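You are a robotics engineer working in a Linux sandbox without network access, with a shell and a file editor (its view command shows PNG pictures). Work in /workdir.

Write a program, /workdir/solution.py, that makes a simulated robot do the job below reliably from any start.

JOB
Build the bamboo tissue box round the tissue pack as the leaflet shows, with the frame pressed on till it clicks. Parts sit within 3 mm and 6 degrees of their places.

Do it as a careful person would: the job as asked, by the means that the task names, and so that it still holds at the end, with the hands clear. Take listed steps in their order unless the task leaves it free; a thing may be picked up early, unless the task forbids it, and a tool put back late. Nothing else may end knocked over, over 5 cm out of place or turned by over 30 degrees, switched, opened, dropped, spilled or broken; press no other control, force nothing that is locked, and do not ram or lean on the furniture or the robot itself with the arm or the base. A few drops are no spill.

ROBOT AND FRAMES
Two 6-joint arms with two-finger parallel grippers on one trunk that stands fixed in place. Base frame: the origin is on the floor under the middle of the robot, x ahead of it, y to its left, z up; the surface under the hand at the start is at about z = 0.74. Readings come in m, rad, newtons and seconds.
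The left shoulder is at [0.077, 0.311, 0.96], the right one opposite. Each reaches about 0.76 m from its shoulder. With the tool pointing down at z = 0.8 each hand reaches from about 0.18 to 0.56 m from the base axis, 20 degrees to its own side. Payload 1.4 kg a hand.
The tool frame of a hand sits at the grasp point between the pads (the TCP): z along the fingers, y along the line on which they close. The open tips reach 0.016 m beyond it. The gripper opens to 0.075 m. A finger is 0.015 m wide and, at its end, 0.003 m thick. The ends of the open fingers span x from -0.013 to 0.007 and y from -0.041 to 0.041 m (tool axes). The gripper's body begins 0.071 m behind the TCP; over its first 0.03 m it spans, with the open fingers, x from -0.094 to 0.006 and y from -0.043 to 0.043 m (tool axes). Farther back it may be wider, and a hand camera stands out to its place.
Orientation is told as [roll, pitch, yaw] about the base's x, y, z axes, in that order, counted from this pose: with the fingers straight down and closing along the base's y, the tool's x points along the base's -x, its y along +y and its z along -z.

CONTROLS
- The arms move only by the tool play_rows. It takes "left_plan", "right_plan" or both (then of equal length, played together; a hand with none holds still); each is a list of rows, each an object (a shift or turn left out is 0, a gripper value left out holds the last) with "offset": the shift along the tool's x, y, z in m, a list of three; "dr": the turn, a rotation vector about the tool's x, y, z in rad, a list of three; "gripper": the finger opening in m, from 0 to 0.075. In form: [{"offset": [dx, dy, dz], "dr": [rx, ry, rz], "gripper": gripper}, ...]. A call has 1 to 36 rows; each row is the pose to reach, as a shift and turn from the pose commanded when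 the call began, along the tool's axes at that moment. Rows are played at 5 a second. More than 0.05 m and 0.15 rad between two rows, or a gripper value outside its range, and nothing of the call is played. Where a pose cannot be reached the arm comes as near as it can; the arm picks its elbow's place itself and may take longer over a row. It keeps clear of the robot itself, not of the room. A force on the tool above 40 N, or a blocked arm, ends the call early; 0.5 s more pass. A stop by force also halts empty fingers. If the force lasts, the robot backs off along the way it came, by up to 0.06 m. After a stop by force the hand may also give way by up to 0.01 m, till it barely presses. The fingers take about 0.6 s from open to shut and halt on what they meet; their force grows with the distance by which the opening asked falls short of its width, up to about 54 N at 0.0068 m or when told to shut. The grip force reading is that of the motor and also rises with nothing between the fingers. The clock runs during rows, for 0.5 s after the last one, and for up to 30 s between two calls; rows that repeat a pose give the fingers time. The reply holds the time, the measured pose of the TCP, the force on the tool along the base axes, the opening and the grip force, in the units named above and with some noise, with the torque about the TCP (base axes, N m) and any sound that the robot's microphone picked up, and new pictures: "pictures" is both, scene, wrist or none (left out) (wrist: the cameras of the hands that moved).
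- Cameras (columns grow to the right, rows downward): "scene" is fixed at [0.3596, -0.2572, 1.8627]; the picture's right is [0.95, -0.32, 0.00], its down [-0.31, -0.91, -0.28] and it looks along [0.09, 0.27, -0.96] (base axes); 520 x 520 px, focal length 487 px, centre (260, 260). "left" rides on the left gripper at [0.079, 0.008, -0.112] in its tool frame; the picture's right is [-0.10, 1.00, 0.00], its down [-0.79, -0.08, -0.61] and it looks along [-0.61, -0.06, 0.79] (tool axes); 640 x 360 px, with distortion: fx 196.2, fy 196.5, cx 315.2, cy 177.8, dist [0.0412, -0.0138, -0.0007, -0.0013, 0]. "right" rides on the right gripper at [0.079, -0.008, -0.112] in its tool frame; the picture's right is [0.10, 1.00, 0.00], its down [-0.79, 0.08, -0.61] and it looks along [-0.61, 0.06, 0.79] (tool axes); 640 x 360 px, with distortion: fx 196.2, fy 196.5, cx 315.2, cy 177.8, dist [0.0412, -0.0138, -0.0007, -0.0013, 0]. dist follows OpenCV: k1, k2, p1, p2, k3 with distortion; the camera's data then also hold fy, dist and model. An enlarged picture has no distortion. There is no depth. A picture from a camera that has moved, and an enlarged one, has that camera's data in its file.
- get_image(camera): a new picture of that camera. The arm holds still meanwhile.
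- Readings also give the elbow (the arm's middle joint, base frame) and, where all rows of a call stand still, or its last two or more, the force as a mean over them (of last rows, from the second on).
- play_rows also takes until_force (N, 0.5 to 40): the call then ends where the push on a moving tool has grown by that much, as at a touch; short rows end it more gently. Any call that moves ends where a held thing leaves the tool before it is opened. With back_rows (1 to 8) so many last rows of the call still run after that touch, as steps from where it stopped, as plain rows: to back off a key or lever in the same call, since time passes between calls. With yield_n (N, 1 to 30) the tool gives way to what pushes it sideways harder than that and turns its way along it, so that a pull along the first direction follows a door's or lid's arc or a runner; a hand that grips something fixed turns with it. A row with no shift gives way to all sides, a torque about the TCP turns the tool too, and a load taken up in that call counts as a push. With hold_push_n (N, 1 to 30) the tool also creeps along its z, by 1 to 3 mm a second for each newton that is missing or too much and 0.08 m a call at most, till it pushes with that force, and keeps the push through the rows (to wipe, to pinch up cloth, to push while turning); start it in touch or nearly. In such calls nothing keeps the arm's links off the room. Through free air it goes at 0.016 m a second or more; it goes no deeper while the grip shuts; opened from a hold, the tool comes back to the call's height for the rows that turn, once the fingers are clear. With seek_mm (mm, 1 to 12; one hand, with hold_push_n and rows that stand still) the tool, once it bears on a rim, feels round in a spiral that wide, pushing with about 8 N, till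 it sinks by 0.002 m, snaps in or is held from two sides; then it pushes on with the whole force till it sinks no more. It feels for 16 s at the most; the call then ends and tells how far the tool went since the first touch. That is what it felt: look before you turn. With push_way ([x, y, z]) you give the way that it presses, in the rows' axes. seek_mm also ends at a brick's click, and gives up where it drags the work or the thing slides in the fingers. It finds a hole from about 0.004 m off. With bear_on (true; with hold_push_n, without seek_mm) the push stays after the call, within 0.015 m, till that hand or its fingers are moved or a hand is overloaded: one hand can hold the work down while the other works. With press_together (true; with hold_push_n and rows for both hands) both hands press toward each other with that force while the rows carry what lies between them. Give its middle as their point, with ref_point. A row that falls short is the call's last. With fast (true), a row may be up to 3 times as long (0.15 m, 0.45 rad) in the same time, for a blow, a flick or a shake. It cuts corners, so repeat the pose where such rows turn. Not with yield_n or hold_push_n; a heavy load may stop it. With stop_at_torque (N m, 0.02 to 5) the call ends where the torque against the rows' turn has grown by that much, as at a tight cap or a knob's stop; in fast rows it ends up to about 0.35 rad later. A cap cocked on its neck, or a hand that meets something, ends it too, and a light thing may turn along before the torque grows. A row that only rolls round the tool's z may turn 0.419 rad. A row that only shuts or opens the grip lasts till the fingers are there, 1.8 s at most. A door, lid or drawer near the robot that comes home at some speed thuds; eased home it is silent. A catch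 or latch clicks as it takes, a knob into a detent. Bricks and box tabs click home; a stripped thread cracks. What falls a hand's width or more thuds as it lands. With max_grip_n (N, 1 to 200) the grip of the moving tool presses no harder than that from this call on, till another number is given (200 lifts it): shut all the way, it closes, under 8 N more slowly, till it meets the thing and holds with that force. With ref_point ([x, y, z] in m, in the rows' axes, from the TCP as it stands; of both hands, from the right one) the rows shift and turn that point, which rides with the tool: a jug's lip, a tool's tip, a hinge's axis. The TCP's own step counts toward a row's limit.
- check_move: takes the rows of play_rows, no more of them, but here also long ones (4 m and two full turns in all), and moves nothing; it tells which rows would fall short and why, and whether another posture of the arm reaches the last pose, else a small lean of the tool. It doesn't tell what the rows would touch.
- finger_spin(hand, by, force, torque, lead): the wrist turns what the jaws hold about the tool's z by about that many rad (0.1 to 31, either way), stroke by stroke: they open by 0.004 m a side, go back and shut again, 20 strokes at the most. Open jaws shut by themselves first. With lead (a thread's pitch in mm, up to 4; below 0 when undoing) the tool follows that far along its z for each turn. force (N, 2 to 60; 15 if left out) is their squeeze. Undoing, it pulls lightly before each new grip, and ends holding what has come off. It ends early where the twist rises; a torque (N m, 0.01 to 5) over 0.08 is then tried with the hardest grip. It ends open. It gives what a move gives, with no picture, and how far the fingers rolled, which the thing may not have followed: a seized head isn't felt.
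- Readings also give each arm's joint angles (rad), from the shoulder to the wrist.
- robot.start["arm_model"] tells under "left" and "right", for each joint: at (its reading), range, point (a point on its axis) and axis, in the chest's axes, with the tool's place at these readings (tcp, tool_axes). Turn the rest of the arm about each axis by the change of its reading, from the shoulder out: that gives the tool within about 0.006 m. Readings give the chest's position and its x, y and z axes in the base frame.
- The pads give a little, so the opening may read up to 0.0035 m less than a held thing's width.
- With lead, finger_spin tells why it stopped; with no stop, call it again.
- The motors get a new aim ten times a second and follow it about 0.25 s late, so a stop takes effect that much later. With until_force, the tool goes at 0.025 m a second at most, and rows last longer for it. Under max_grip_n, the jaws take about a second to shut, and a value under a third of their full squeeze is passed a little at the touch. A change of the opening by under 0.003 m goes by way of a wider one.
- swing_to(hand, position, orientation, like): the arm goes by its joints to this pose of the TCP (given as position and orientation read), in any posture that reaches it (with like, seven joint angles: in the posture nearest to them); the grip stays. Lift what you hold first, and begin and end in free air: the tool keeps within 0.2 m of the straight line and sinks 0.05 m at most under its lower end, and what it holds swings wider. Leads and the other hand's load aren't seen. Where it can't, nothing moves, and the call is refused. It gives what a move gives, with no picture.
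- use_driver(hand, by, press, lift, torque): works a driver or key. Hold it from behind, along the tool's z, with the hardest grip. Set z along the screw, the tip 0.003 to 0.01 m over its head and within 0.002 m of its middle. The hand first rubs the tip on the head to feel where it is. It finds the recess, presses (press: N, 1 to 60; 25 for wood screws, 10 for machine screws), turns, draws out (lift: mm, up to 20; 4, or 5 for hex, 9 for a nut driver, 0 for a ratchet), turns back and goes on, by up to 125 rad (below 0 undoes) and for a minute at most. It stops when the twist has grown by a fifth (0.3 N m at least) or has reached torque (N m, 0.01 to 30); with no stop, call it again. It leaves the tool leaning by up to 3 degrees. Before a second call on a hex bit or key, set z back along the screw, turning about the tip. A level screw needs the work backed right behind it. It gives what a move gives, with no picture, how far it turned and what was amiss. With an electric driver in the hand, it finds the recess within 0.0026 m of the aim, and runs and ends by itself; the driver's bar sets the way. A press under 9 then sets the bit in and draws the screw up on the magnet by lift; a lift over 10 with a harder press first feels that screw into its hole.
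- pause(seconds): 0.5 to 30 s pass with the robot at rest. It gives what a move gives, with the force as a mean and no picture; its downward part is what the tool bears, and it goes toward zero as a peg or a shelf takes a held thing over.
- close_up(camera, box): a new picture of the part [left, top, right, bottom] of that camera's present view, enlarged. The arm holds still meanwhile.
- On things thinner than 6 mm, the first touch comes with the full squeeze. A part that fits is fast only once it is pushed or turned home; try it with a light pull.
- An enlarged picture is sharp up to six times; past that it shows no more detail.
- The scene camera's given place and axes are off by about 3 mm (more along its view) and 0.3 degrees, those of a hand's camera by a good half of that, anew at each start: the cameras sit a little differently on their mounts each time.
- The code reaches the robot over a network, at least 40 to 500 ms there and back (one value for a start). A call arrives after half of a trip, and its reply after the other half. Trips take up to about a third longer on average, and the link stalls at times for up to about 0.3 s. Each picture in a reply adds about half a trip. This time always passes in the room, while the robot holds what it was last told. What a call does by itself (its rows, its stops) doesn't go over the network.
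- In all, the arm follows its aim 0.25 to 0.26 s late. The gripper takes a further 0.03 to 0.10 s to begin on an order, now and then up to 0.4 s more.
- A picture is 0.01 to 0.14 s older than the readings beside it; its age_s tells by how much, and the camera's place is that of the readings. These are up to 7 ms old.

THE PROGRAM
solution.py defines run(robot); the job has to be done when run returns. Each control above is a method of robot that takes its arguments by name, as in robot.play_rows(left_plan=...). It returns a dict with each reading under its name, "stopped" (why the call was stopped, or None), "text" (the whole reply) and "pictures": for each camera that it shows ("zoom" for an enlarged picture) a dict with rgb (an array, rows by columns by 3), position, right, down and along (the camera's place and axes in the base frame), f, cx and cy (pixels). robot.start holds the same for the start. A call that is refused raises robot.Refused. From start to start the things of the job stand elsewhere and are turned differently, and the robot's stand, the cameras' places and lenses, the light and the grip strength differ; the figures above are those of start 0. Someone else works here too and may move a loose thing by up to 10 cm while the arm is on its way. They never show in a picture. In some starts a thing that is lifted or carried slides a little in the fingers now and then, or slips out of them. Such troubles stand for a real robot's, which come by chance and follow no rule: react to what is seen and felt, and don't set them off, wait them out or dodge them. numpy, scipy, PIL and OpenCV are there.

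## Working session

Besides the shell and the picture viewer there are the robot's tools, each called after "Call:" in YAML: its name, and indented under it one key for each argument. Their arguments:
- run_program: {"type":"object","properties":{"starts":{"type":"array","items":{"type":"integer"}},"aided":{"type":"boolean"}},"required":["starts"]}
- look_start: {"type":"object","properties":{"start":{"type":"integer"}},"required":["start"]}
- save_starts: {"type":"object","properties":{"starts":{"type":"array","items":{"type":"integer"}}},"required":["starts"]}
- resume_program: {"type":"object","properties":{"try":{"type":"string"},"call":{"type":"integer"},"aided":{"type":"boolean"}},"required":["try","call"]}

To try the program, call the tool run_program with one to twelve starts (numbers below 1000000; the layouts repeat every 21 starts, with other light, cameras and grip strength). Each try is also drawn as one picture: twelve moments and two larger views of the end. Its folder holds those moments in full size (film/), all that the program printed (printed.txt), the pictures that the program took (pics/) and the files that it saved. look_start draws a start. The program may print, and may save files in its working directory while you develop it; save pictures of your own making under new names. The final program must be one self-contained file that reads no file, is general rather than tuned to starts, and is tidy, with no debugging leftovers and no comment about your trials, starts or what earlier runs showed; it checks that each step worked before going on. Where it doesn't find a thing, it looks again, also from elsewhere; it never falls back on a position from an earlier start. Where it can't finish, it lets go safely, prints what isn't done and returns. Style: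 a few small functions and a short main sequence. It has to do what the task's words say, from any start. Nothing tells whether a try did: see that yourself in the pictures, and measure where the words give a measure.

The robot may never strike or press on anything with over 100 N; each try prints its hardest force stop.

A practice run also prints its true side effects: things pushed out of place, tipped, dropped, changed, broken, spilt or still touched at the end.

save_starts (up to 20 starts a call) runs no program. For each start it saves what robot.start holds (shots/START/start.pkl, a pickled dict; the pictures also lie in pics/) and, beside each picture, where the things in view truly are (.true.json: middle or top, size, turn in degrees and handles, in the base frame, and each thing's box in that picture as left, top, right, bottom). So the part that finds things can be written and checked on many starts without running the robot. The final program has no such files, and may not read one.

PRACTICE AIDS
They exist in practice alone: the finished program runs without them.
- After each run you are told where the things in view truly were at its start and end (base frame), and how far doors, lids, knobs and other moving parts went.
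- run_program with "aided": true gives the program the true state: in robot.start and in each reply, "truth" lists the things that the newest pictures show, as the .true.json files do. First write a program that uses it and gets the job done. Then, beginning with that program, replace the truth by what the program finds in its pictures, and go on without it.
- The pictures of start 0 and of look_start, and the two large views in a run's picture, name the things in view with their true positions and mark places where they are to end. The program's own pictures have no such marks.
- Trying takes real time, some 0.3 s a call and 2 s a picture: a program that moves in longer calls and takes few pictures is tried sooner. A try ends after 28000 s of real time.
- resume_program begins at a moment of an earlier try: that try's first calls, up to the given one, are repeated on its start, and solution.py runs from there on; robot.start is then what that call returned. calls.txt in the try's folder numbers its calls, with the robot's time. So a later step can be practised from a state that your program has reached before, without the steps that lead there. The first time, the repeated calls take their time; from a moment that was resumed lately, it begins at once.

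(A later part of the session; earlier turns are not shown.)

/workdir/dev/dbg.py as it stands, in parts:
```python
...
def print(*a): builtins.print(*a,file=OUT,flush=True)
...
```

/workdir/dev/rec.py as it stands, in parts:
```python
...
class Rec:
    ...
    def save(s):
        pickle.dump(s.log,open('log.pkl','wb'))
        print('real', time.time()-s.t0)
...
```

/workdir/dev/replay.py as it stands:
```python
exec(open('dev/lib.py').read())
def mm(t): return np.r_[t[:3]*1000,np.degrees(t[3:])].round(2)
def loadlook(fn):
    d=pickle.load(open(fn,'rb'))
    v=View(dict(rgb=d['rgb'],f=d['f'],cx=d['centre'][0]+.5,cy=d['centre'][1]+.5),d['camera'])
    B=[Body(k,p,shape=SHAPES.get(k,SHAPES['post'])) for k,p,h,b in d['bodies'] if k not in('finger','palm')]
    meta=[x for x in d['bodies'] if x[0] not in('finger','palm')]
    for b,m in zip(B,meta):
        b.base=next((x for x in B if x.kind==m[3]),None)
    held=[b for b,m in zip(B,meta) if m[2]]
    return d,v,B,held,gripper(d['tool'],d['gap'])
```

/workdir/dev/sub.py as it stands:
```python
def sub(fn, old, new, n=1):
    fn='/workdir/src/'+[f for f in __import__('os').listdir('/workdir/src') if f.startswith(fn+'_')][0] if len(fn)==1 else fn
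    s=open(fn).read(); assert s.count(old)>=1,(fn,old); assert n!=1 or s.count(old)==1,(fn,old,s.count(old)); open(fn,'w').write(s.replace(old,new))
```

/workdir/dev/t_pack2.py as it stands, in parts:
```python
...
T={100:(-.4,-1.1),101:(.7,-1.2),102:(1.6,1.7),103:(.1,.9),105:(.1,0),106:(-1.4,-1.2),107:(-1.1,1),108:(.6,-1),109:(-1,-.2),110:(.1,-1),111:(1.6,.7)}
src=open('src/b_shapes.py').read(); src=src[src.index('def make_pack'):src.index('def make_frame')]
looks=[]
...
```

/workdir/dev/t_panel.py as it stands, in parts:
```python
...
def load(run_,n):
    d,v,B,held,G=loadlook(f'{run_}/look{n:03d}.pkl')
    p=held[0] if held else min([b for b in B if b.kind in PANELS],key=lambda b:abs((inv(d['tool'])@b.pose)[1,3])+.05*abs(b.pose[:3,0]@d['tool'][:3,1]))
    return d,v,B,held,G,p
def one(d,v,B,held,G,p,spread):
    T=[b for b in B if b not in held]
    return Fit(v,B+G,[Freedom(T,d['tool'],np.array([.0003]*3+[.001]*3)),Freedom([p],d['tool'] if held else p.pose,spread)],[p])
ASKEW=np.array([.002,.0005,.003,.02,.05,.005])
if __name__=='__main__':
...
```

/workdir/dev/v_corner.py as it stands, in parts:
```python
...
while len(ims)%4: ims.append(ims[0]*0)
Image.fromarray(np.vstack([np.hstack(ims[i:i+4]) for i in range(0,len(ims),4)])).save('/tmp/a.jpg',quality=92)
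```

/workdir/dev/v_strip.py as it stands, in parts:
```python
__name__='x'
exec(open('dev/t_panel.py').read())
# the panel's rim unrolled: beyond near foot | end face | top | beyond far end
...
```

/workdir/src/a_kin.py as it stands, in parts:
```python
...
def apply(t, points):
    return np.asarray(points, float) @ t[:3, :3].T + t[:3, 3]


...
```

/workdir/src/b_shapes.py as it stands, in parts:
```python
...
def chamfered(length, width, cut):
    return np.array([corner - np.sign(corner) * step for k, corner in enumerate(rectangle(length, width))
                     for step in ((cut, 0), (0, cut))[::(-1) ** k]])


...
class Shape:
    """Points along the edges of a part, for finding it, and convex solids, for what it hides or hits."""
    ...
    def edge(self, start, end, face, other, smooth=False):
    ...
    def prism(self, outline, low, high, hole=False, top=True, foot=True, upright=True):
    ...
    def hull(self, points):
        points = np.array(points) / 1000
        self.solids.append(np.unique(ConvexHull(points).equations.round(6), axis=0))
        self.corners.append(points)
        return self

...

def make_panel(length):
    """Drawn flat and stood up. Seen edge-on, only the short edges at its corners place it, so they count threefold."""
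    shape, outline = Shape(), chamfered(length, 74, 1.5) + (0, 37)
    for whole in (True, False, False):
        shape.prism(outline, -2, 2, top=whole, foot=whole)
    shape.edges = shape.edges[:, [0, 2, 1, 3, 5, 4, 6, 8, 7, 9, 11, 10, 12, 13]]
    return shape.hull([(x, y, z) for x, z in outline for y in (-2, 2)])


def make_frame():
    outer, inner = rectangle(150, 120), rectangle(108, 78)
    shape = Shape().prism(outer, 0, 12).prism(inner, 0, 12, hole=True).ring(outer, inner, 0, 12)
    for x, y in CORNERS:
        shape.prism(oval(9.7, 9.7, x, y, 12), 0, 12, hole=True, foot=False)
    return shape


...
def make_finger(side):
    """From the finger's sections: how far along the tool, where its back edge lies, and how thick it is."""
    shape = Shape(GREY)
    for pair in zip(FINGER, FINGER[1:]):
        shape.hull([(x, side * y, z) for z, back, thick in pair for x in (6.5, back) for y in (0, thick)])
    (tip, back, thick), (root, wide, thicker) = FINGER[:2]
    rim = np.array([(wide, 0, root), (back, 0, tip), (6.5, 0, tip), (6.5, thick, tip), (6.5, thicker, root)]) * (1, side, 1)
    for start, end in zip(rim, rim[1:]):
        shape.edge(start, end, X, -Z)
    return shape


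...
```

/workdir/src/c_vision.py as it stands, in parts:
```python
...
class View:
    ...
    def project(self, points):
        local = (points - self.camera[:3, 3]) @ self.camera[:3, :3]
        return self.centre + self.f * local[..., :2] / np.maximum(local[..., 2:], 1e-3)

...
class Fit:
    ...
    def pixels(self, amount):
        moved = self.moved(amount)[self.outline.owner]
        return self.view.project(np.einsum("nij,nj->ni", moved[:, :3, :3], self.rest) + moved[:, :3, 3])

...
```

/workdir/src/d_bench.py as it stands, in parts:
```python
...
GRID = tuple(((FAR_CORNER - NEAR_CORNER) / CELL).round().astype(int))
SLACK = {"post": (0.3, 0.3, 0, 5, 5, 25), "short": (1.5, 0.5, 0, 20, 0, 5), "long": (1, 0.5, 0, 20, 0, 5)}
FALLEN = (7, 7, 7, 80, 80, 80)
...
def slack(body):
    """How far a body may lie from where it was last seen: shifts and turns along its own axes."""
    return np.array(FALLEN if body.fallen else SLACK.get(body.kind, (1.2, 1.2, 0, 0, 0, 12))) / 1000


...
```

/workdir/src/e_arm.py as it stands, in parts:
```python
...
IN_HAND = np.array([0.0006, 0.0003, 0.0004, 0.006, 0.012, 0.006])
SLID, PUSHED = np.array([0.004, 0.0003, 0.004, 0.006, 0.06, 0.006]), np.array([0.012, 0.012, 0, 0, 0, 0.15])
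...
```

View /tmp/a.png

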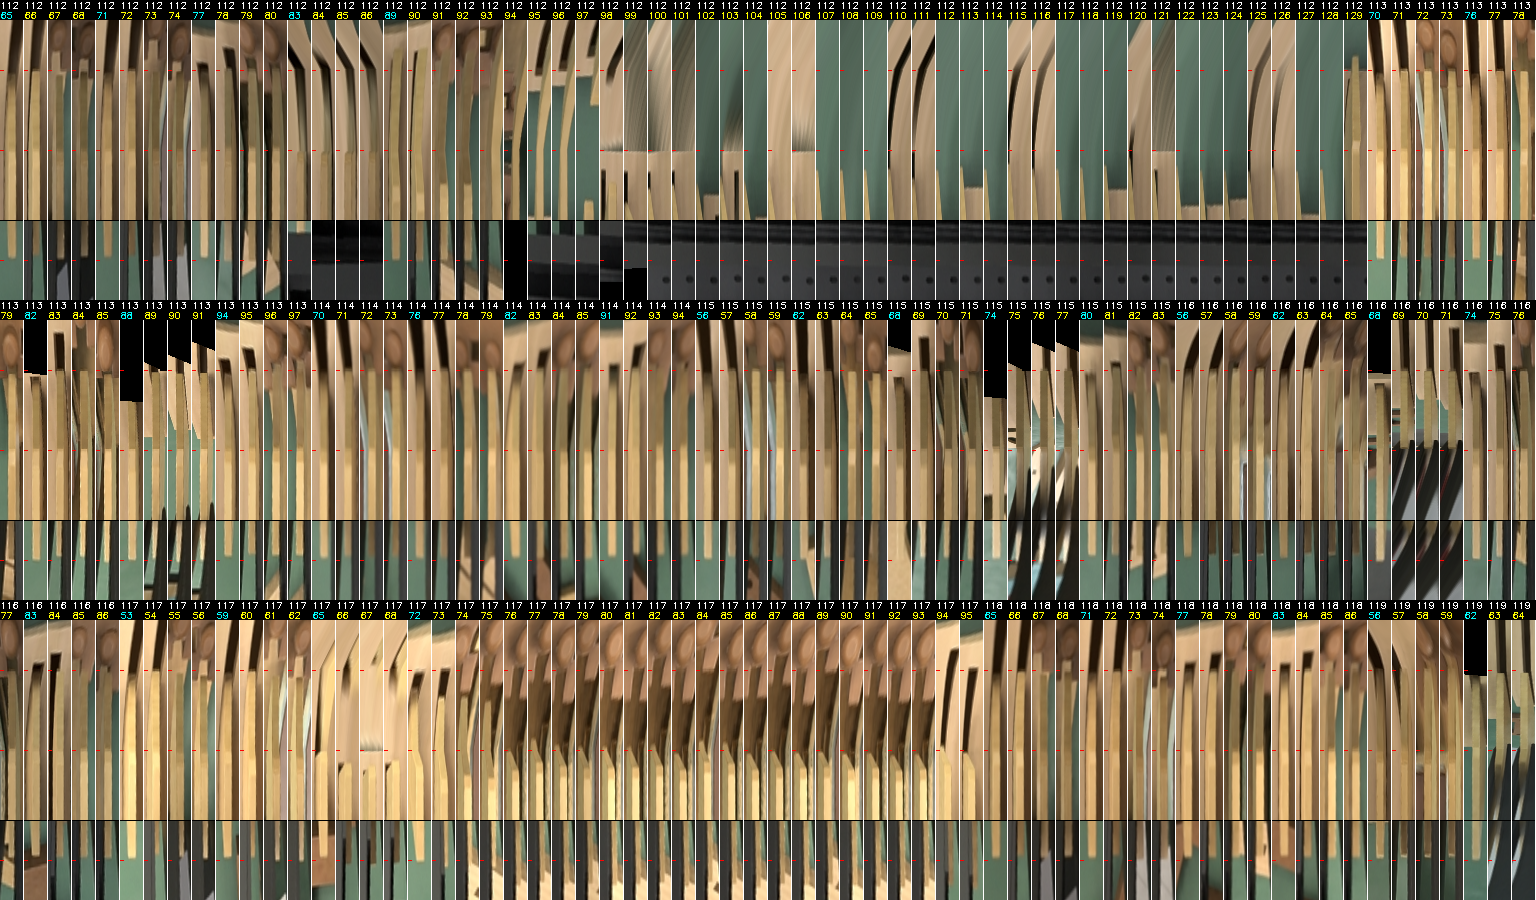

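```bash
cd /workdir; export OMP_NUM_THREADS=1 OPENBLAS_NUM_THREADS=1; cat > dev/v_pfit.py <<'E'
__name__='x'
exec(open('dev/t_panel.py').read())
ims=[]
for a in sys.argv[1:]:
    r,n=a.split(':'); d,v,B,held,G,p=A=load('runs/'+r,int(n))
    sg=np.sign((inv(p.pose)@d['camera'])[0,3]); h=p.shape.corners[0][:,0].max()
    for s in((IN_HAND,SLID) if held else (slack(p),ASKEW)):
        f=one(*A,s); mine=f.outline.owner==f.bodies.index(p); parts=[]
        for c,H in((v.project(apply(p.pose,[sg*h,0,.055])),45),(v.project(apply(p.pose,[-sg*h,0,.074])),12)):
            S=4; W=25
            M=np.array([[S,0,-S*(c[0]-W)],[0,S,-S*(c[1]-H)]]); im=cv2.warpAffine(v.rgb,M,(2*W*S,2*H*S),flags=cv2.INTER_CUBIC)
            for q,g in zip(f.pixels(f.amount)[mine],f.found[mine]): cv2.circle(im,tuple((M@np.r_[q,1]).round().astype(int)),2,(int(255*(1-g)),0,int(255*g)),-1)
            parts.append(im)
        im=np.vstack(parts); cv2.putText(im,a[-6:]+f' {f.score:.1f}',(5,15),0,.5,(0,0,255)); ims.append(im)
while len(ims)%8: ims.append(ims[0]*0)
Image.fromarray(np.vstack([np.hstack(ims[i:i+8]) for i in range(0,len(ims),8)])).save('/tmp/a.jpg',quality=92)
E
python3 dev/v_pfit.py 030_start112:{89,91,92,74} 030_start117:{66,72,75,76}
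```

```text
(no output)
```

View /tmp/a.jpg

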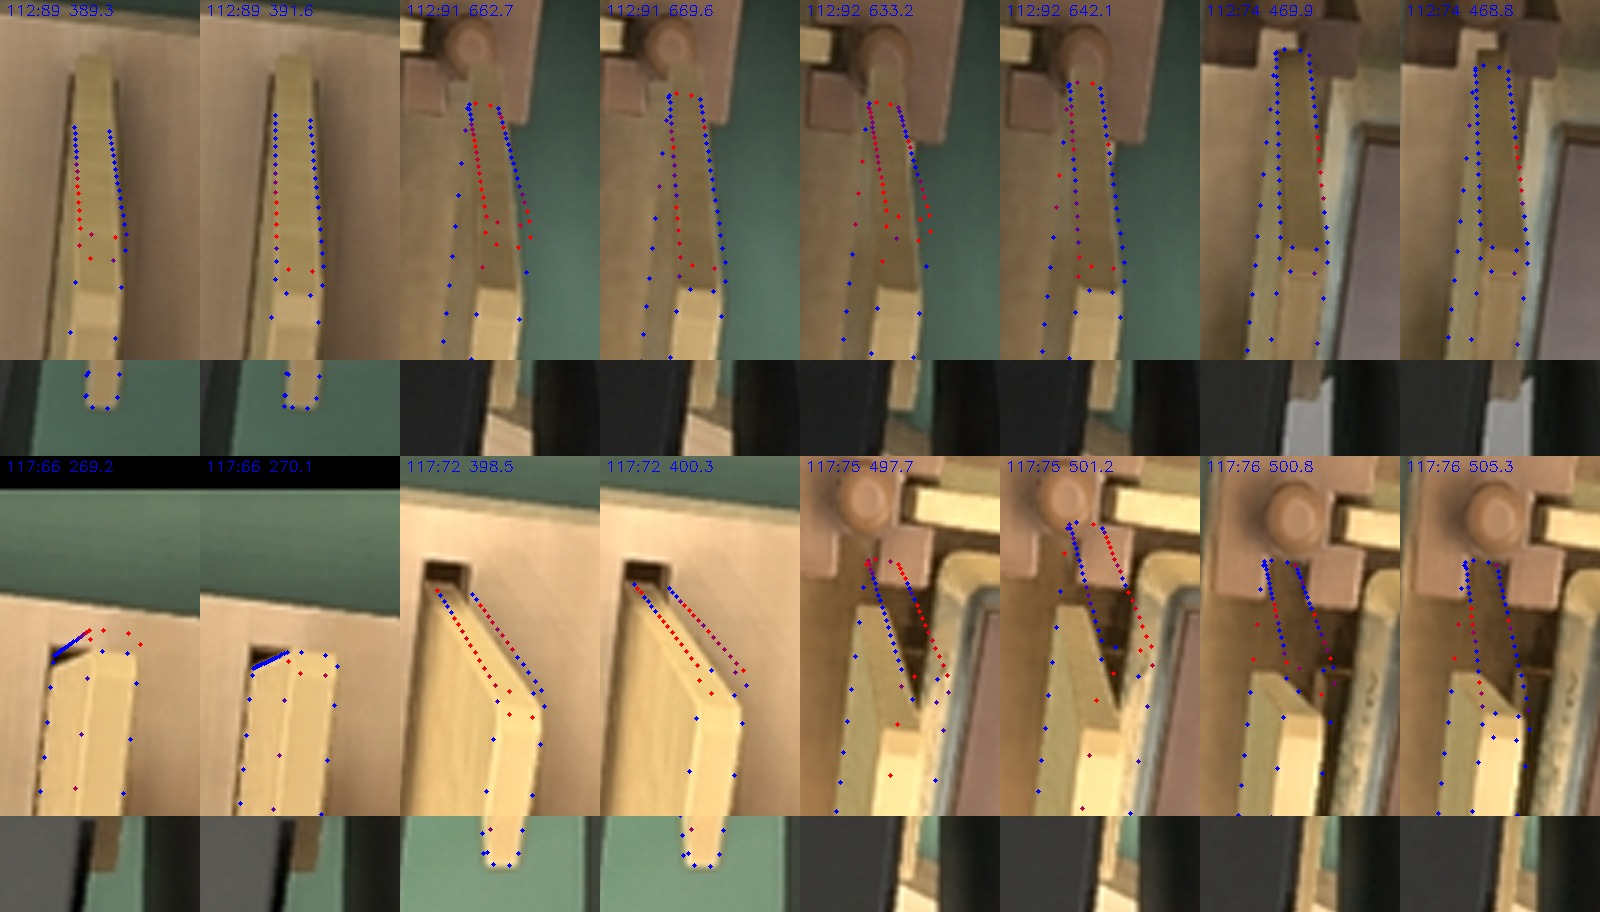

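```bash
cd /workdir; export OMP_NUM_THREADS=1 OPENBLAS_NUM_THREADS=1; python3 - <<'E'
exec(open('dev/sub.py').read())
s=open('src/b_shapes.py').read(); old=s[s.index('def make_panel'):s.index('def make_frame')]
sub('b',old,'''def make_panel(length):
    """Drawn flat and stood up. Seen edge-on, only the short edges at its corners place it, so they count fivefold."""
    outline = chamfered(length, 74, 1.5) + (0, 37)
    shape = Shape().prism(outline, -2, 2, upright=False)
    for x, y in np.repeat(outline, 5, axis=0):
        slant, on_end = np.sign([x, y - 37, 0]), abs(x) == length / 2
        shape.edge((x, y, -1.5), (x, y, 1.5), slant, slant * (X if on_end else Y), smooth=not on_end)
    shape.edges = shape.edges[:, [0, 2, 1, 3, 5, 4, 6, 8, 7, 9, 11, 10, 12, 13]]
    return shape.hull([(x, y, z) for x, z in outline for y in (-2, 2)])


''')
sub('b','for x in (6.5, back) for y in (0, thick)])','for x in (6.5, back) for y in (4 * (z < -30), thick)])')
sub('d','"long": (1, 0.5, 0, 20, 0, 5)','"long": (1.5, 0.5, 0, 20, 0, 5)')
sub('dev/t_panel.py','ASKEW=np.array([.002,.0005,.003,.02,.05,.005])','ASKEW=np.array([.002,.0005,.005,.02,.08,.005]); SLID=np.array([0.004, 0.0003, 0.003, 0.006, 0.12, 0.006])')
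E
python3 dev/v_pfit.py 030_start112:{89,91,92,74} 030_start117:{66,72,75,76}
```

```text
(no output)
```

View /tmp/a.jpg

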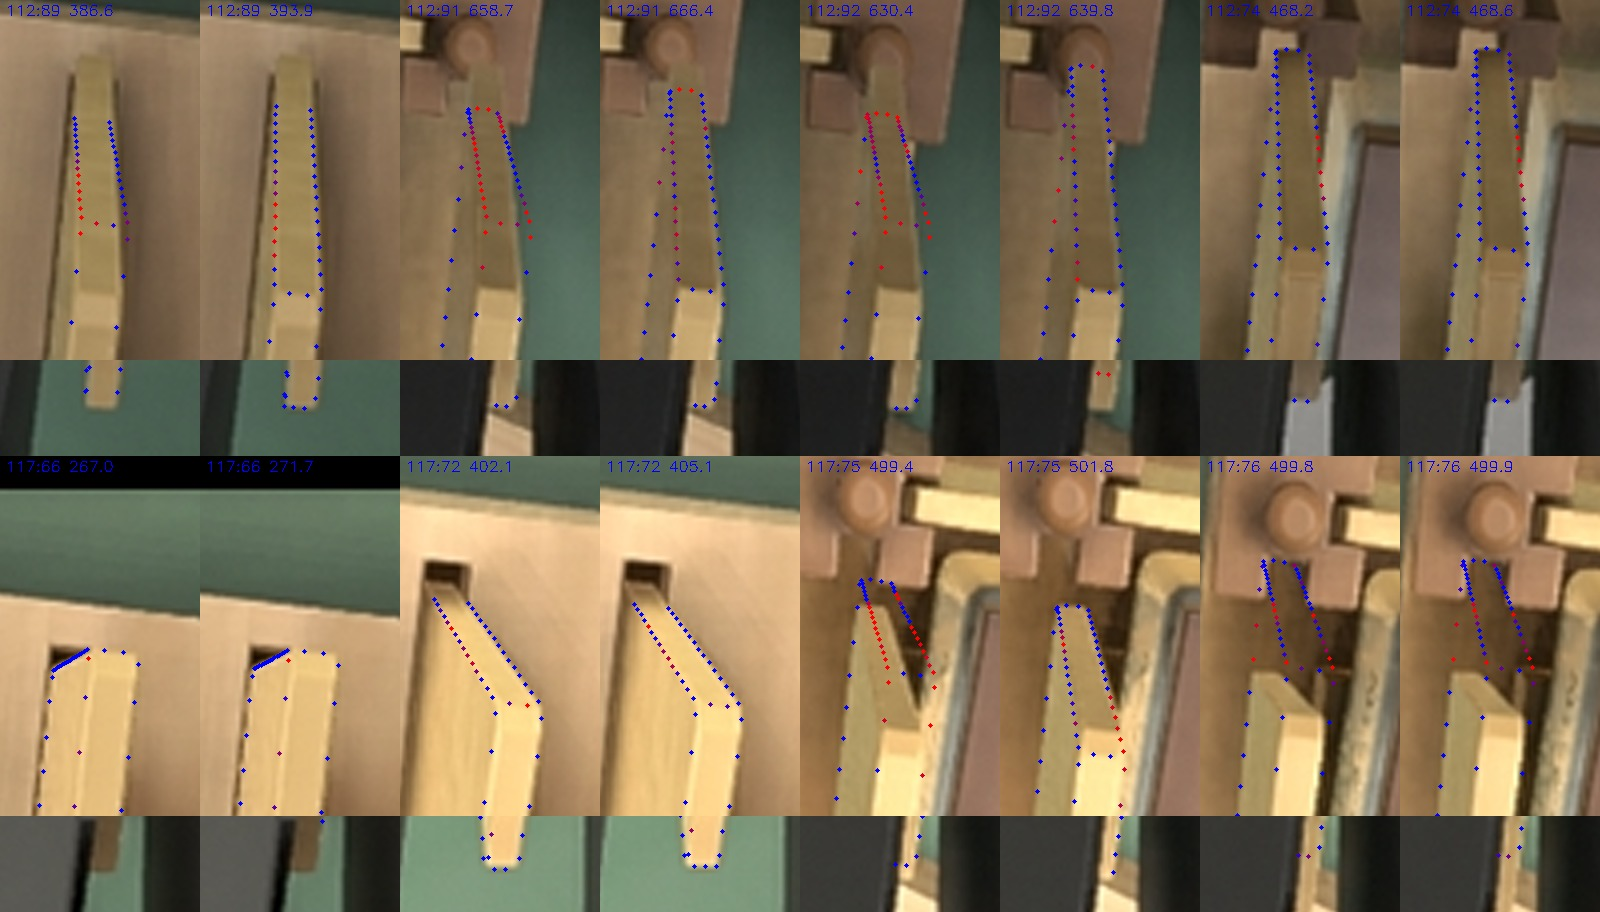

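```bash
cd /workdir; export OMP_NUM_THREADS=1 OPENBLAS_NUM_THREADS=1; python3 dev/tries.py 'runs/02[3-6]*' 3 | grep -A1 -E "'(long|short)'" | grep -v '^--' | cut -c1-330; (python3 dev/t_panel.py 'runs/030*' 'runs/024*' > /tmp/o1.txt & python3 dev/t_panel.py 'runs/026*' 'runs/023*' > /tmp/o2.txt; wait); cat /tmp/o1.txt /tmp/o2.txt > /tmp/o.txt; cat > dev/s_panel.py <<'E'
import numpy as np
np.set_printoptions(precision=2,suppress=True,linewidth=170)
L=[l.split() for l in open('/tmp/o.txt')]
for name,sel in(('held good',lambda l:l[2]=='H' and l[3]=='good'),('held other',lambda l:l[2]=='H' and l[3]=='-'),('rack',lambda l:l[2]=='R')):
    S=[l for l in L if sel(l) and l[0][-3:] not in('112','117','109')]; A=np.array([l[4:] for l in S],float)
    print(name,len(A),'sup',np.percentile(A[:,0],(0,5,25,50)),'gain',np.percentile(A[:,3],(50,90,97,100)),'narrow d',A[:,4:7].mean(0),A[:,4:7].std(0))
    for l,a in zip(S,A):
        if a[3]>3 and a[1]>a[0]+.08 or abs(a[4])>1.5: print('   ',*l)
E
python3 dev/s_panel.py
```

```text
('long', 'board') [(1, 48), (2, 1), (3, 1), (12, 4)] drift sd [3.  0.6 0.1]
('long', 'rack') [(1, 10), (2, 1), (3, 2), (4, 2), (7, 1), (10, 1), (12, 1)] drift sd [0.9 0.8 0.1]
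('pack', 'board') [(1, 41), (2, 2), (3, 1)] drift sd [0.6 0.5 0.1]
('short', 'board') [(1, 48), (2, 3), (3, 1)] drift sd [1.5 0.5 0.1]
('short', 'rack') [(1, 1)] drift sd [0. 0. 0.]
('023_start22', 'post', 'board', True)
('023_start37', 'long', 'rack', True)
    o[0. 0.] b[-0.6 -1.2] a[-0.3 -1.1] 5 | o[-0.  -0.1] b[-1.  -1.2] a[-1.  -1.7] 6 | o[-0.  -0.1] b[-1.3 -0.1] a[-2.2 -0.4] 6 | o[0.3 0.3] b[ 0.3 -0.5] a[-0.5 -0.4] 4 | o[0.3 0.3] b[-0.3 -0.1] a[-1.2  0.1] 5 | o[0.6 0.4] b[-0.5 -0. ] a[-0.2 -0.5] 5 | o[0.5 0.7] b[-0.3  0.1] a[0.5 0. ] 2
('023_start46', 'short', 'board', True)
    o[0. 0.] b[-0.8 -1.6] a[-7.9 -1.8] 7 | o[ 0.2 -0.1] b[-0.1 -1.9] a[-4.2 -1.3] 7 | o[ 0.2 -0.1] b[ 0.5 -1.1] a[-0.1  0.2] 3
('025_start26', 'long', 'board', False)
    o[0. 0.] b[0.2 0.2] a[-7.7  0.3] 7 | o[-0.3 -0.4] b[-0.2 -0.5] a[-8.1 -0.5] 7 | o[-0.2  0.3] b[-1.2  0.5] a[-7.2  0.1] 7 | o[ 0.5 -0.3] b[0.6 0.5] a[-6.1 -0.7] 6 | o[ 0.5 -0.3] b[0.9 0.6] a[-6.6 -0.1] 7 | o[ 0.5 -0.3] b[0.5 0.4] a[-4.6 -0.9] 7 | o[-0.4 -0.5] b[-0.6  0.6] a[-5.6 -0.6] 6 | o[-0.4 -0.5] b[ 0.6 -0.1] a[-8.2 -0.1
('025_start26', 'long', 'board', False)
    o[0. 0.] b[1.2 1. ] a[-5.9 -0. ] 6 | o[-0.  -0.1] b[-0.1 -0.2] a[-5.7 -0.4] 6 | o[0.3 0.3] b[0.3 1.4] a[-6.6 -0.5] 6 | o[0.3 0.3] b[1.2 0.6] a[-5.4 -0.5] 6 | o[ 0.1 -0.4] b[-0.  -0.4] a[-5.8 -0.5] 7 | o[-0.3  0.3] b[-0.1  0.9] a[-6.8 -0.5] 7 | o[0.4 0.2] b[0.4 1.8] a[-5.8  0.2] 7 | o[0.4 0.2] b[0.1 0.5] a[-6.5  0.2] 7
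('025_start26', 'long', 'board', False)
    o[0. 0.] b[0.7 0.4] a[-5.9 -0.7] 6 | o[ 0.1 -0.3] b[-0.2  0.3] a[-3.8 -1.1] 6 | o[-0.4 -0.4] b[-0.5 -1. ] a[-6.7 -1.2] 7 | o[-0.2 -0.3] b[-1.2  0.6] a[-5.2 -0.5] 6 | o[-0.2 -0.3] b[-0.3  0.4] a[-5.9 -0. ] 6 | o[-0.2 -0.3] b[ 0.8 -0.1] a[-5.7 -0.7] 6 | o[-0.7 -0.4] b[-0.5 -0.3] a[-5.6 -0.9] 6 | o[-0.  -0.2] b[0.5 0.2] a[-4.1 
('025_start26', 'long', 'board', False)
    o[0. 0.] b[0.4 0.4] a[-6.8 -0.5] 6 | o[-0.1 -0.3] b[-0.7  1.1] a[-4.8 -0.5] 6 | o[-0.1 -0.3] b[0.  0.8] a[-6.1  0.9] 6 | o[-0.1 -0.3] b[0.7 0.6] a[-4.1 -0.7] 6 | o[-0.1 -0.3] b[-0.2  0.4] a[-4.5 -0.8] 6 | o[-0.1 -0.3] b[-0.3 -0.2] a[-4.  -0.2] 6 | o[-0.8 -0.6] b[-0.4 -0.3] a[-6.6 -0.6] 6 | o[-0.2 -0.8] b[-0.1  0.1] a[-2.8 -0
('025_start40', 'long', 'rack', True)
    o[0. 0.] b[ 0.3 -0.1] a[-1.8 -0.3] 5 | o[0.3 0.3] b[ 0.  -0.9] a[ 0.4 -1.6] 5 | o[0.3 0.3] b[0.4 0.7] a[-0.4 -1. ] 5 | o[-0.3 -0.1] b[-0.1 -0.4] a[-1.  -0.8] 2
('026_start101', 'long', 'rack', True)
    o[0. 0.] b[-0.7 -0.5] a[-1.4 -2. ] 4 | o[0.3 0.3] b[-0.6 -0.1] a[-1.1 -0.6] 5 | o[0.3 0.3] b[-1.6  0.1] a[-1.2 -0.5] 5 | o[0.1 0.6] b[-1.2 -0.4] a[-0.5  0.5] 2
('026_start102', 'long', 'rack', True)
    o[0. 0.] b[ 0.5 -0.6] a[ 0.2 -1.2] 6 | o[-0.   0.1] b[-0.4 -0.8] a[-0.2 -0.8] 6 | o[-0.   0.1] b[-0.  -1.1] a[-0.3 -1.3] 5 | o[-0.   0.1] b[ 0.3 -1.4] a[-0.4  0.3] 5 | o[-0.   0.1] b[-0.6  0. ] a[-0.7 -0.3] 4 | o[0.6 0.4] b[0.5 0.1] a[0.5 0.4] 5 | o[-0.5  0.7] b[-1.   0.3] a[-0.4  0.9] 5 | o[0.2 0.9] b[0.2 0.2] a[-0.4  0.1] 
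('026_start103', 'long', 'rack', True)
    o[0. 0.] b[ 0.1 -0.7] a[-1.  -1.1] 6 | o[0.1 0.1] b[-0.3 -0.7] a[-0.5 -1.7] 6 | o[0.3 0.3] b[ 0.1 -1.1] a[0.7 0.1] 2
('026_start103', 'long', 'rack', True)
    o[0. 0.] b[0.  0.7] a[-0.6  0.1] 5 | o[-0.2 -0.2] b[-1.  -0.7] a[-1.5 -1.1] 5 | o[-0.3 -0.1] b[-0.1  0.5] a[-0.4 -0.1] 2
('026_start109', 'long', 'rack', False)
    o[0. 0.] b[ 0.3 -1.5] a[-2.9 -1.3] 7 | o[-0.  -0.1] b[ 0.2 -1.8] a[-0.3 -0.6] 4 | o[-0.  -0.1] b[ 0.3 -0.6] a[-1.  -1.3] 4 | o[0.3 0.3] b[-0.2 -0.9] a[-0.2  0.3] 5 | o[0.3 0.3] b[ 0.6 -1.2] a[-1.4 -0.5] 6 | o[0.3 0.3] b[-0.6 -1. ] a[-1.4 -1.3] 6 | o[0.3 0.3] b[-0.3 -0.4] a[0.3 0.7] 4 | o[0.3 0.3] b[ 0.3 -0.5] a[-1.5 -0.4] 6
('026_start111', 'long', 'board', True)
    o[0. 0.] b[-1.2 -1.6] a[-3.2 -1.9] 6 | o[-0.  -0.1] b[-0.4 -1.2] a[-2.6 -1.6] 7 | o[-0.  -0.1] b[-1.3 -0.9] a[-1.4 -1.1] 1
held good 34 sup [0.79 0.81 0.89 0.92] gain [0.5  2.04 2.4  2.5 ] narrow d [-0.12  0.09 -0.16] [0.57 0.27 0.35]
    030_start130 84 H good 0.92 0.91 68 -4.5 -1.6 -0.1 1.3 -0.4 -0.1 -0.7
held other 473 sup [0.63 0.81 0.88 0.92] gain [0.6  2.5  4.48 9.3 ] narrow d [ 0.16  0.09 -0.27] [0.58 0.34 0.38]
    024_start32 39 H - 0.85 0.90 29 5.5 -2.0 -0.8 0.3 -3.6 -1.9 1.4
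    024_start34 42 H - 0.64 0.65 42 2.9 2.4 -0.3 -0.9 2.3 -0.5 -0.8
    030_start130 89 H - 0.91 0.92 45 5.7 3.4 -0.8 -2.0 4.0 0.1 -1.5
    023_start24 81 H - 0.89 0.88 68 2.4 1.7 0.1 -1.4 0.6 0.1 0.6
    023_start37 75 H - 0.93 0.92 59 1.7 1.9 0.2 -1.2 2.1 0.7 -1.0
    023_start46 70 H - 0.95 0.96 57 3.4 2.7 0.0 -1.9 -1.2 0.5 -0.3
    023_start57 75 H - 0.93 0.93 43 4.7 -1.8 0.3 0.1 1.1 2.3 -1.5
    023_start70 74 H - 0.93 0.92 46 2.7 -2.4 0.1 0.4 -2.6 -0.1 0.4
    026_start102 59 H - 0.93 0.91 43 3.1 -1.8 0.3 0.1 -1.6 0.6 0.0
    026_start106 90 H - 0.74 0.80 47 6.5 -1.7 0.4 1.2 -1.4 0.8 -0.7
rack 184 sup [0.66 0.77 0.84 0.89] gain [0.1  1.9  3.85 6.2 ] narrow d [-0.37  0.02  0.  ] [0.66 0.05 0.  ]
    024_start25 40 R - 0.77 0.80 60 0.7 -1.7 0.0 -0.0 -0.4 -1.6 -1.5
    024_start31 88 R - 0.87 0.86 51 1.1 -1.8 0.0 -0.0 -1.5 0.3 -0.0
    024_start31 94 R - 0.92 0.93 55 -4.2 -1.8 0.0 -0.0 -0.4 2.7 -0.8
    024_start40 56 R - 0.93 0.93 72 0.6 1.7 0.1 0.0 -1.9 -1.6 1.1
    024_start40 59 R - 0.92 0.94 69 5.0 1.8 0.0 0.0 -2.1 -1.2 0.8
    030_start113 88 R - 0.94 0.93 61 -0.3 -1.6 0.0 -0.0 -1.2 0.1 -0.1
    030_start115 74 R - 0.88 0.88 52 6.2 1.6 -0.0 0.0 -1.3 -0.9 0.6
    030_start130 69 R - 0.73 0.78 59 1.6 -1.8 0.0 0.0 -1.3 -2.3 -1.5
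    030_start130 75 R - 0.88 0.89 51 1.1 -1.9 0.0 0.0 -1.2 0.5 0.0
    023_start24 80 R - 0.92 0.91 77 0.7 2.0 0.0 0.0 -1.5 -1.3 -0.4
    023_start31 77 R - 0.89 0.89 51 0.4 -1.8 0.0 -0.0 -2.3 -0.1 0.1
    023_start46 67 R - 0.81 0.81 60 0.8 -1.7 0.0 -0.0 -2.0 -2.4 -1.4
    023_start46 79 R - 0.87 0.88 62 4.1 2.2 0.0 0.0 -0.3 -1.1 0.8
    026_start103 65 R - 0.88 0.91 72 3.1 1.7 0.0 0.0 -2.8 -1.3 0.8
    026_start103 71 R - 0.91 0.91 71 0.8 1.6 0.0 0.0 -0.4 -1.4 -0.4
```

```bash
cd /workdir && wc -l src/*.py && cat src/g_steps.py
```

```text
   133 src/a_kin.py
   223 src/b_shapes.py
   262 src/c_vision.py
   347 src/d_bench.py
   335 src/e_arm.py
   234 src/f_plan.py
   242 src/g_steps.py
   247 src/h_build.py
    19 src/z_run.py
  2042 total


# ---------------------------------------------------------------- handling one part

SQUEEZE = {"pack": 20}
SETTLED = (0.002, 0.002, 0.002, 0.02, 0.02, 0.04)

# For each seat, in mm, four heights over its bottom: its rim, where a try pushes to, where the part has entered, and where
# it may be let go; then the play along and across the part. With FREE play, nothing but the aim sets the part.
Seat = namedtuple("Seat", "rim probe entered home along across")
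FREE = 9
SEATS = {kind: Seat(*np.array(sizes) / 1000) for kind, sizes in {
    "pack": (6, -1, 3, 3, FREE, 1.5), "post": (10, 3, 6, 5, 1.1, 1.1), "plate": (0, -2, 5, 5, FREE, FREE),
    "short": (75, 69.5, 72.5, 8, 2, 0.6), "long": (75, 69.5, 72.5, 8, 2, 0.6), "frame": (8, 3, 7, 7, 1.5, 1.5),
    "lid": (6, 0, 3, 3, 2, 2), "rack": (14, 5, 11.5, 8, 2, 0.7)}.items()}


def seat_in(base, kind):
    return SEATS["rack" if base.kind == "rack" else kind]


def unguided(kind):
    return np.array([SEATS[kind].along, SEATS[kind].across]) == FREE / 1000


def above(arm, tool, height):
    raised = arm.within_reach(shifted(tool, Z * height), 0.01)
    if raised is None:
        raise Trouble("no room above")
    return raised


def must_see(arm, *bodies, **options):
    if not arm.look(*bodies, **options):
        raise Trouble(f"the {bodies[0].kind} is not where it was")


def check_grooves(arm, post):
    found = find_grooves(arm.view, post, arm.bench.without(post) + gripper(arm.tool, arm.gap))[1]
    axis = 0 if upright(post.pose) else 2
    if found[:3, axis] @ post.pose[:3, axis] < 0.5:
        post.pose = found
        raise Trouble("the post faces another way")


def hover(arm, body, hold, gap):
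    """Brings the hand over a pose on a part, looking at it from high up and again from near."""
    for least in (400, 320):
        way, others = arm.way_up(body.pose @ hold, arm.cargo()), Relief(arm.bench.without(arm.load, *arm.bench.group(body)))
        if way is None or arm.room(way[0]) < 0 or not arm.fits(way[0], gap, others):
            raise Trouble(f"the {body.kind} has been moved")
        if least == 400:
            arm.travel(way[-1], gap=None if arm.load else gap)
            must_see(arm, body.base or body, least=least)
        else:
            arm.follow(way[:1:-1] or way[-1:], pace=0.02, rest=1)
            arm.note_lag()
            must_see(arm, body, least=least)
    if body.kind == "post":
        check_grooves(arm, body)


def descend(arm, body, hold):
    """Lowers the fingers round a part; if one of them lands on it, they try again a little to either side."""
    for aside in (0, 0.001, -0.001, 0.002, -0.002):
        goal = body.pose @ hold @ pose(Y * aside)
        arm.steer(above(arm, goal, 0.011 if aside else 0.024))
        arm.feel(goal, 12)
        miss = gap_between(arm.tool, goal)
        print("   at", mm(miss), body.kind, aside)  # DEBUG
        if miss[2] < 0.0032:
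            return
        arm.steer(above(arm, goal, miss[2] + 0.006))
        if miss[2] > 0.009:
            break
    raise Trouble(f"the fingers met something above the {body.kind}")


def grip(arm, body, grasp):
    hover(arm, body, grasp.tool, grasp.gap)
    descend(arm, body, grasp.tool)
    arm.set_gap(0.0, max_grip_n=SQUEEZE.get(body.kind, 200))
    if not arm.closed_on(grasp):
        arm.set_gap(grasp.gap)
        raise Trouble(f"the fingers did not close on the {body.kind}")
    arm.grasp = grasp


def pick(body, move):
    arm, lift = move.arm, 0.008 + (seat_in(body.base, body.kind).rim if body.base else 0.014 * body.fallen)
    grip(arm, body, move.grasp)
    miss = gap_between(inv(arm.tool) @ body.pose @ move.grasp.tool, np.eye(4)) * (1, 0, 1, 0, 1, 0)
    arm.grip = arm.first_grip = nudged(np.eye(4), miss) @ inv(move.grasp.tool)
    arm.load, body.base, body.fallen = body, None, False
    arm.line(shifted(arm.true(arm.command), Z * lift), pace=0.005)
    arm.look(body)


def release(arm):
    arm.load = None
    arm.set_gap(arm.grasp.gap)
    arm.line(above(arm, arm.tool, 0.03), pace=0.01)


def set_down(arm, place):
    body = arm.load
    arm.travel(above(arm, place @ inv(arm.grip), 0.015))
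    arm.look(body)
    arm.feel(shifted(place, -Z * 0.002) @ inv(arm.grip), 8)
    if body.points()[:, 2].min() > TABLE + 0.005 + 0.006 * (body.kind == "lid"):
        raise Trouble(f"something lies under the {body.kind}")
    release(arm)
    body.pose, body.fallen = landed(body.kind, body.pose, Z, []), body.kind in HOLDERS
    if not body.fallen:
        must_see(arm, body, loose={body: PUSHED / 4})


class Search:
    """Guesses at how far a seat lies off the aim (along, across, turned), weighed by the tries that missed it."""

    def __init__(self, kind, seat):
        half = np.vstack(SHAPES[kind].corners).max(axis=0)
        self.play = np.vstack([(np.array([1, 0, s * half[1]]) / seat.along, np.array([0, 1, s * half[0]]) / seat.across) for s in (-1, 1)])
        self.guesses = np.random.default_rng(0).standard_t(3, (800, 3)) * (0.0005, 0.0005, 0.005)
        self.weights, self.aim, self.strays = np.ones(800), np.zeros(3), [np.zeros(3)]

    def fits(self, offset):
        return np.abs((self.guesses - offset) @ self.play.T).max(axis=1) < 1

    def missed(self, tried):
        """Aims anew at the likeliest guess, allowing for how the hand has strayed from its aims."""
        self.weights *= np.where(self.fits(tried), 0.15, 0.99)
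        self.strays.append(tried - self.aim)
        self.aim = max(self.guesses, key=lambda guess: self.weights @ self.fits(guess) - norm(guess[:2]) * 1000) - np.mean(self.strays, axis=0)


def lower_in(arm, base, place):
    """Tries about a seat till the part in hand sinks into it."""
    body, levels = arm.load, seat_in(base, arm.load.kind)
    search, trim, foot = Search(body.kind, levels), np.zeros(3), np.vstack(body.shape.corners) * (1, 1, 0)

    def goal(height, offset=(0, 0, 0)):
        return base.pose @ place @ flat(offset[0], offset[1], height, offset[2]) @ inv(arm.grip)

    def miss():
        return gap_between(inv(base.pose @ place) @ body.pose, np.eye(4))[[0, 1, 5]]

    def sinks(height, enough, offset, **options):
        arm.steer(goal(height, offset), **options)
        print("   down", round(height * 1000), "top", round(apply(inv(base.pose @ place) @ body.pose, foot)[:, 2].max() * 1000, 1), "off", mm(np.r_[offset[:2], 0, 0, 0, offset[2]])[[0, 1, 5]], mm(gap_between(inv(base.pose @ place) @ body.pose, np.eye(4))), arm.force)  # DEBUG
        return apply(inv(base.pose @ place) @ body.pose, foot)[:, 2].max() < enough

    arm.travel(above(arm, goal(levels.rim), 0.025))
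    must_see(arm, base, body)
    for attempt in range(12):
        arm.steer(goal(levels.rim + 0.005))
        arm.note_lag()
        if attempt % 3 == 0:
            must_see(arm, base, body)
        offset = search.aim + trim
        arm.steer(goal(levels.rim + 0.002, offset))
        tried = miss()
        print("   tried", mm(np.r_[tried[:2], 0, 0, 0, tried[2]])[[0, 1, 5]], "grip", mm(gap_between(arm.grip, inv(arm.grasp.tool))))  # DEBUG
        if sinks(levels.probe, levels.entered, offset) and sinks(-0.002, levels.home, offset, until_force=15):
            off = miss()[:2] * unguided(body.kind)
            if norm(off) < 0.001 + 0.0001 * attempt:
                return
            trim[:2] -= 0.7 * off
        else:
            search.missed(tried)
        arm.steer(goal(levels.rim + 0.005, offset))
        if arm.adrift:
            arm.settle(arm.command)
    raise Trouble(f"the {body.kind} does not go in")


def in_place(body, at):
    miss, leeway = gap_between(body.pose, at), 0.002 if unguided(body.kind).any() else 0.003
    return norm(miss[:2]) < leeway and abs(miss[2]) < min(SEATS[body.kind].home, 0.005) and norm(miss[3:]) < 0.06


def sits_well(arm, body, place):
    """Looks at a part that has been let go, if need be from farther up too."""
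    base = body.base
    for rise in (0, 0.03):
        if rise:
            arm.line(above(arm, arm.tool, rise), pace=0.01)
        body.pose = base.pose @ place
        seen = arm.look(base, body, loose={body: SETTLED})
        print("SEATED", body.kind, seen, mm(gap_between(inv(base.pose) @ body.pose, place)))  # DEBUG
        if seen and in_place(body, base.pose @ place):
            body.pose = base.pose @ place
            return True
    return False


def seat(arm, at, base):
    body, place = arm.load, inv(base.pose) @ at
    lower_in(arm, base, place)
    release(arm)
    body.base = base
    if not sits_well(arm, body, place) and body.kind != "frame":
        body.pose, body.base, body.fallen = levelled(body.pose, max(body.pose[2, 3], TABLE + place[2, 3])), None, True
        raise Trouble(f"the {body.kind} does not sit in its place")


def drag(body, pull):
    arm, hold = pull.arm, inv(body.pose) @ pull.tool
    hover(arm, body, hold, 0.0)
    descend(arm, body, hold)
    start = shifted(body.pose @ hold, -Z * 0.005)
    arm.steer(start)
    arm.feel(shifted(start, pull.stroke), 20)
    arm.line(above(arm, arm.tool, 0.03), pace=0.01)
    body.pose = shifted(body.pose, pull.stroke * (1 - 0.012 / norm(pull.stroke)))
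    must_see(arm, body, loose={body: PUSHED}, least=480)


def tow(holder, move):
    arm, shift = move.arm, move.place[:3, 3] - holder.pose[:3, 3]
    grip(arm, holder, move.grasp)
    start = arm.tool
    arm.feel(shifted(holder.pose @ move.grasp.tool, shift), 18)
    arm.bench.shift(holder, shifted(holder.pose, gap_between(arm.tool, start)[:3] * (1, 1, 0)))
    release(arm)
    must_see(arm, holder, loose={holder: PUSHED / 4}, least=400)


def let_go(arm):
    """Lowers what the hand holds till it rests on something, and opens."""
    body = arm.load
    arm.feel(shifted(arm.tool, Z * (TABLE - body.points()[:, 2].min())), 8)
    release(arm)
    arm.bench.drop(body)


def press(arm, body, hold):
    """Presses on a part with shut fingertips; the soft arm turns the depth of the command into force."""
    hover(arm, body, hold, 0.0)
    arm.steer(shifted(body.pose @ hold, Z * 0.004))
    arm.steer(shifted(body.pose @ hold, -Z * 0.015), pace=0.002, rest=2)
    arm.line(above(arm, body.pose @ hold, 0.02))
```

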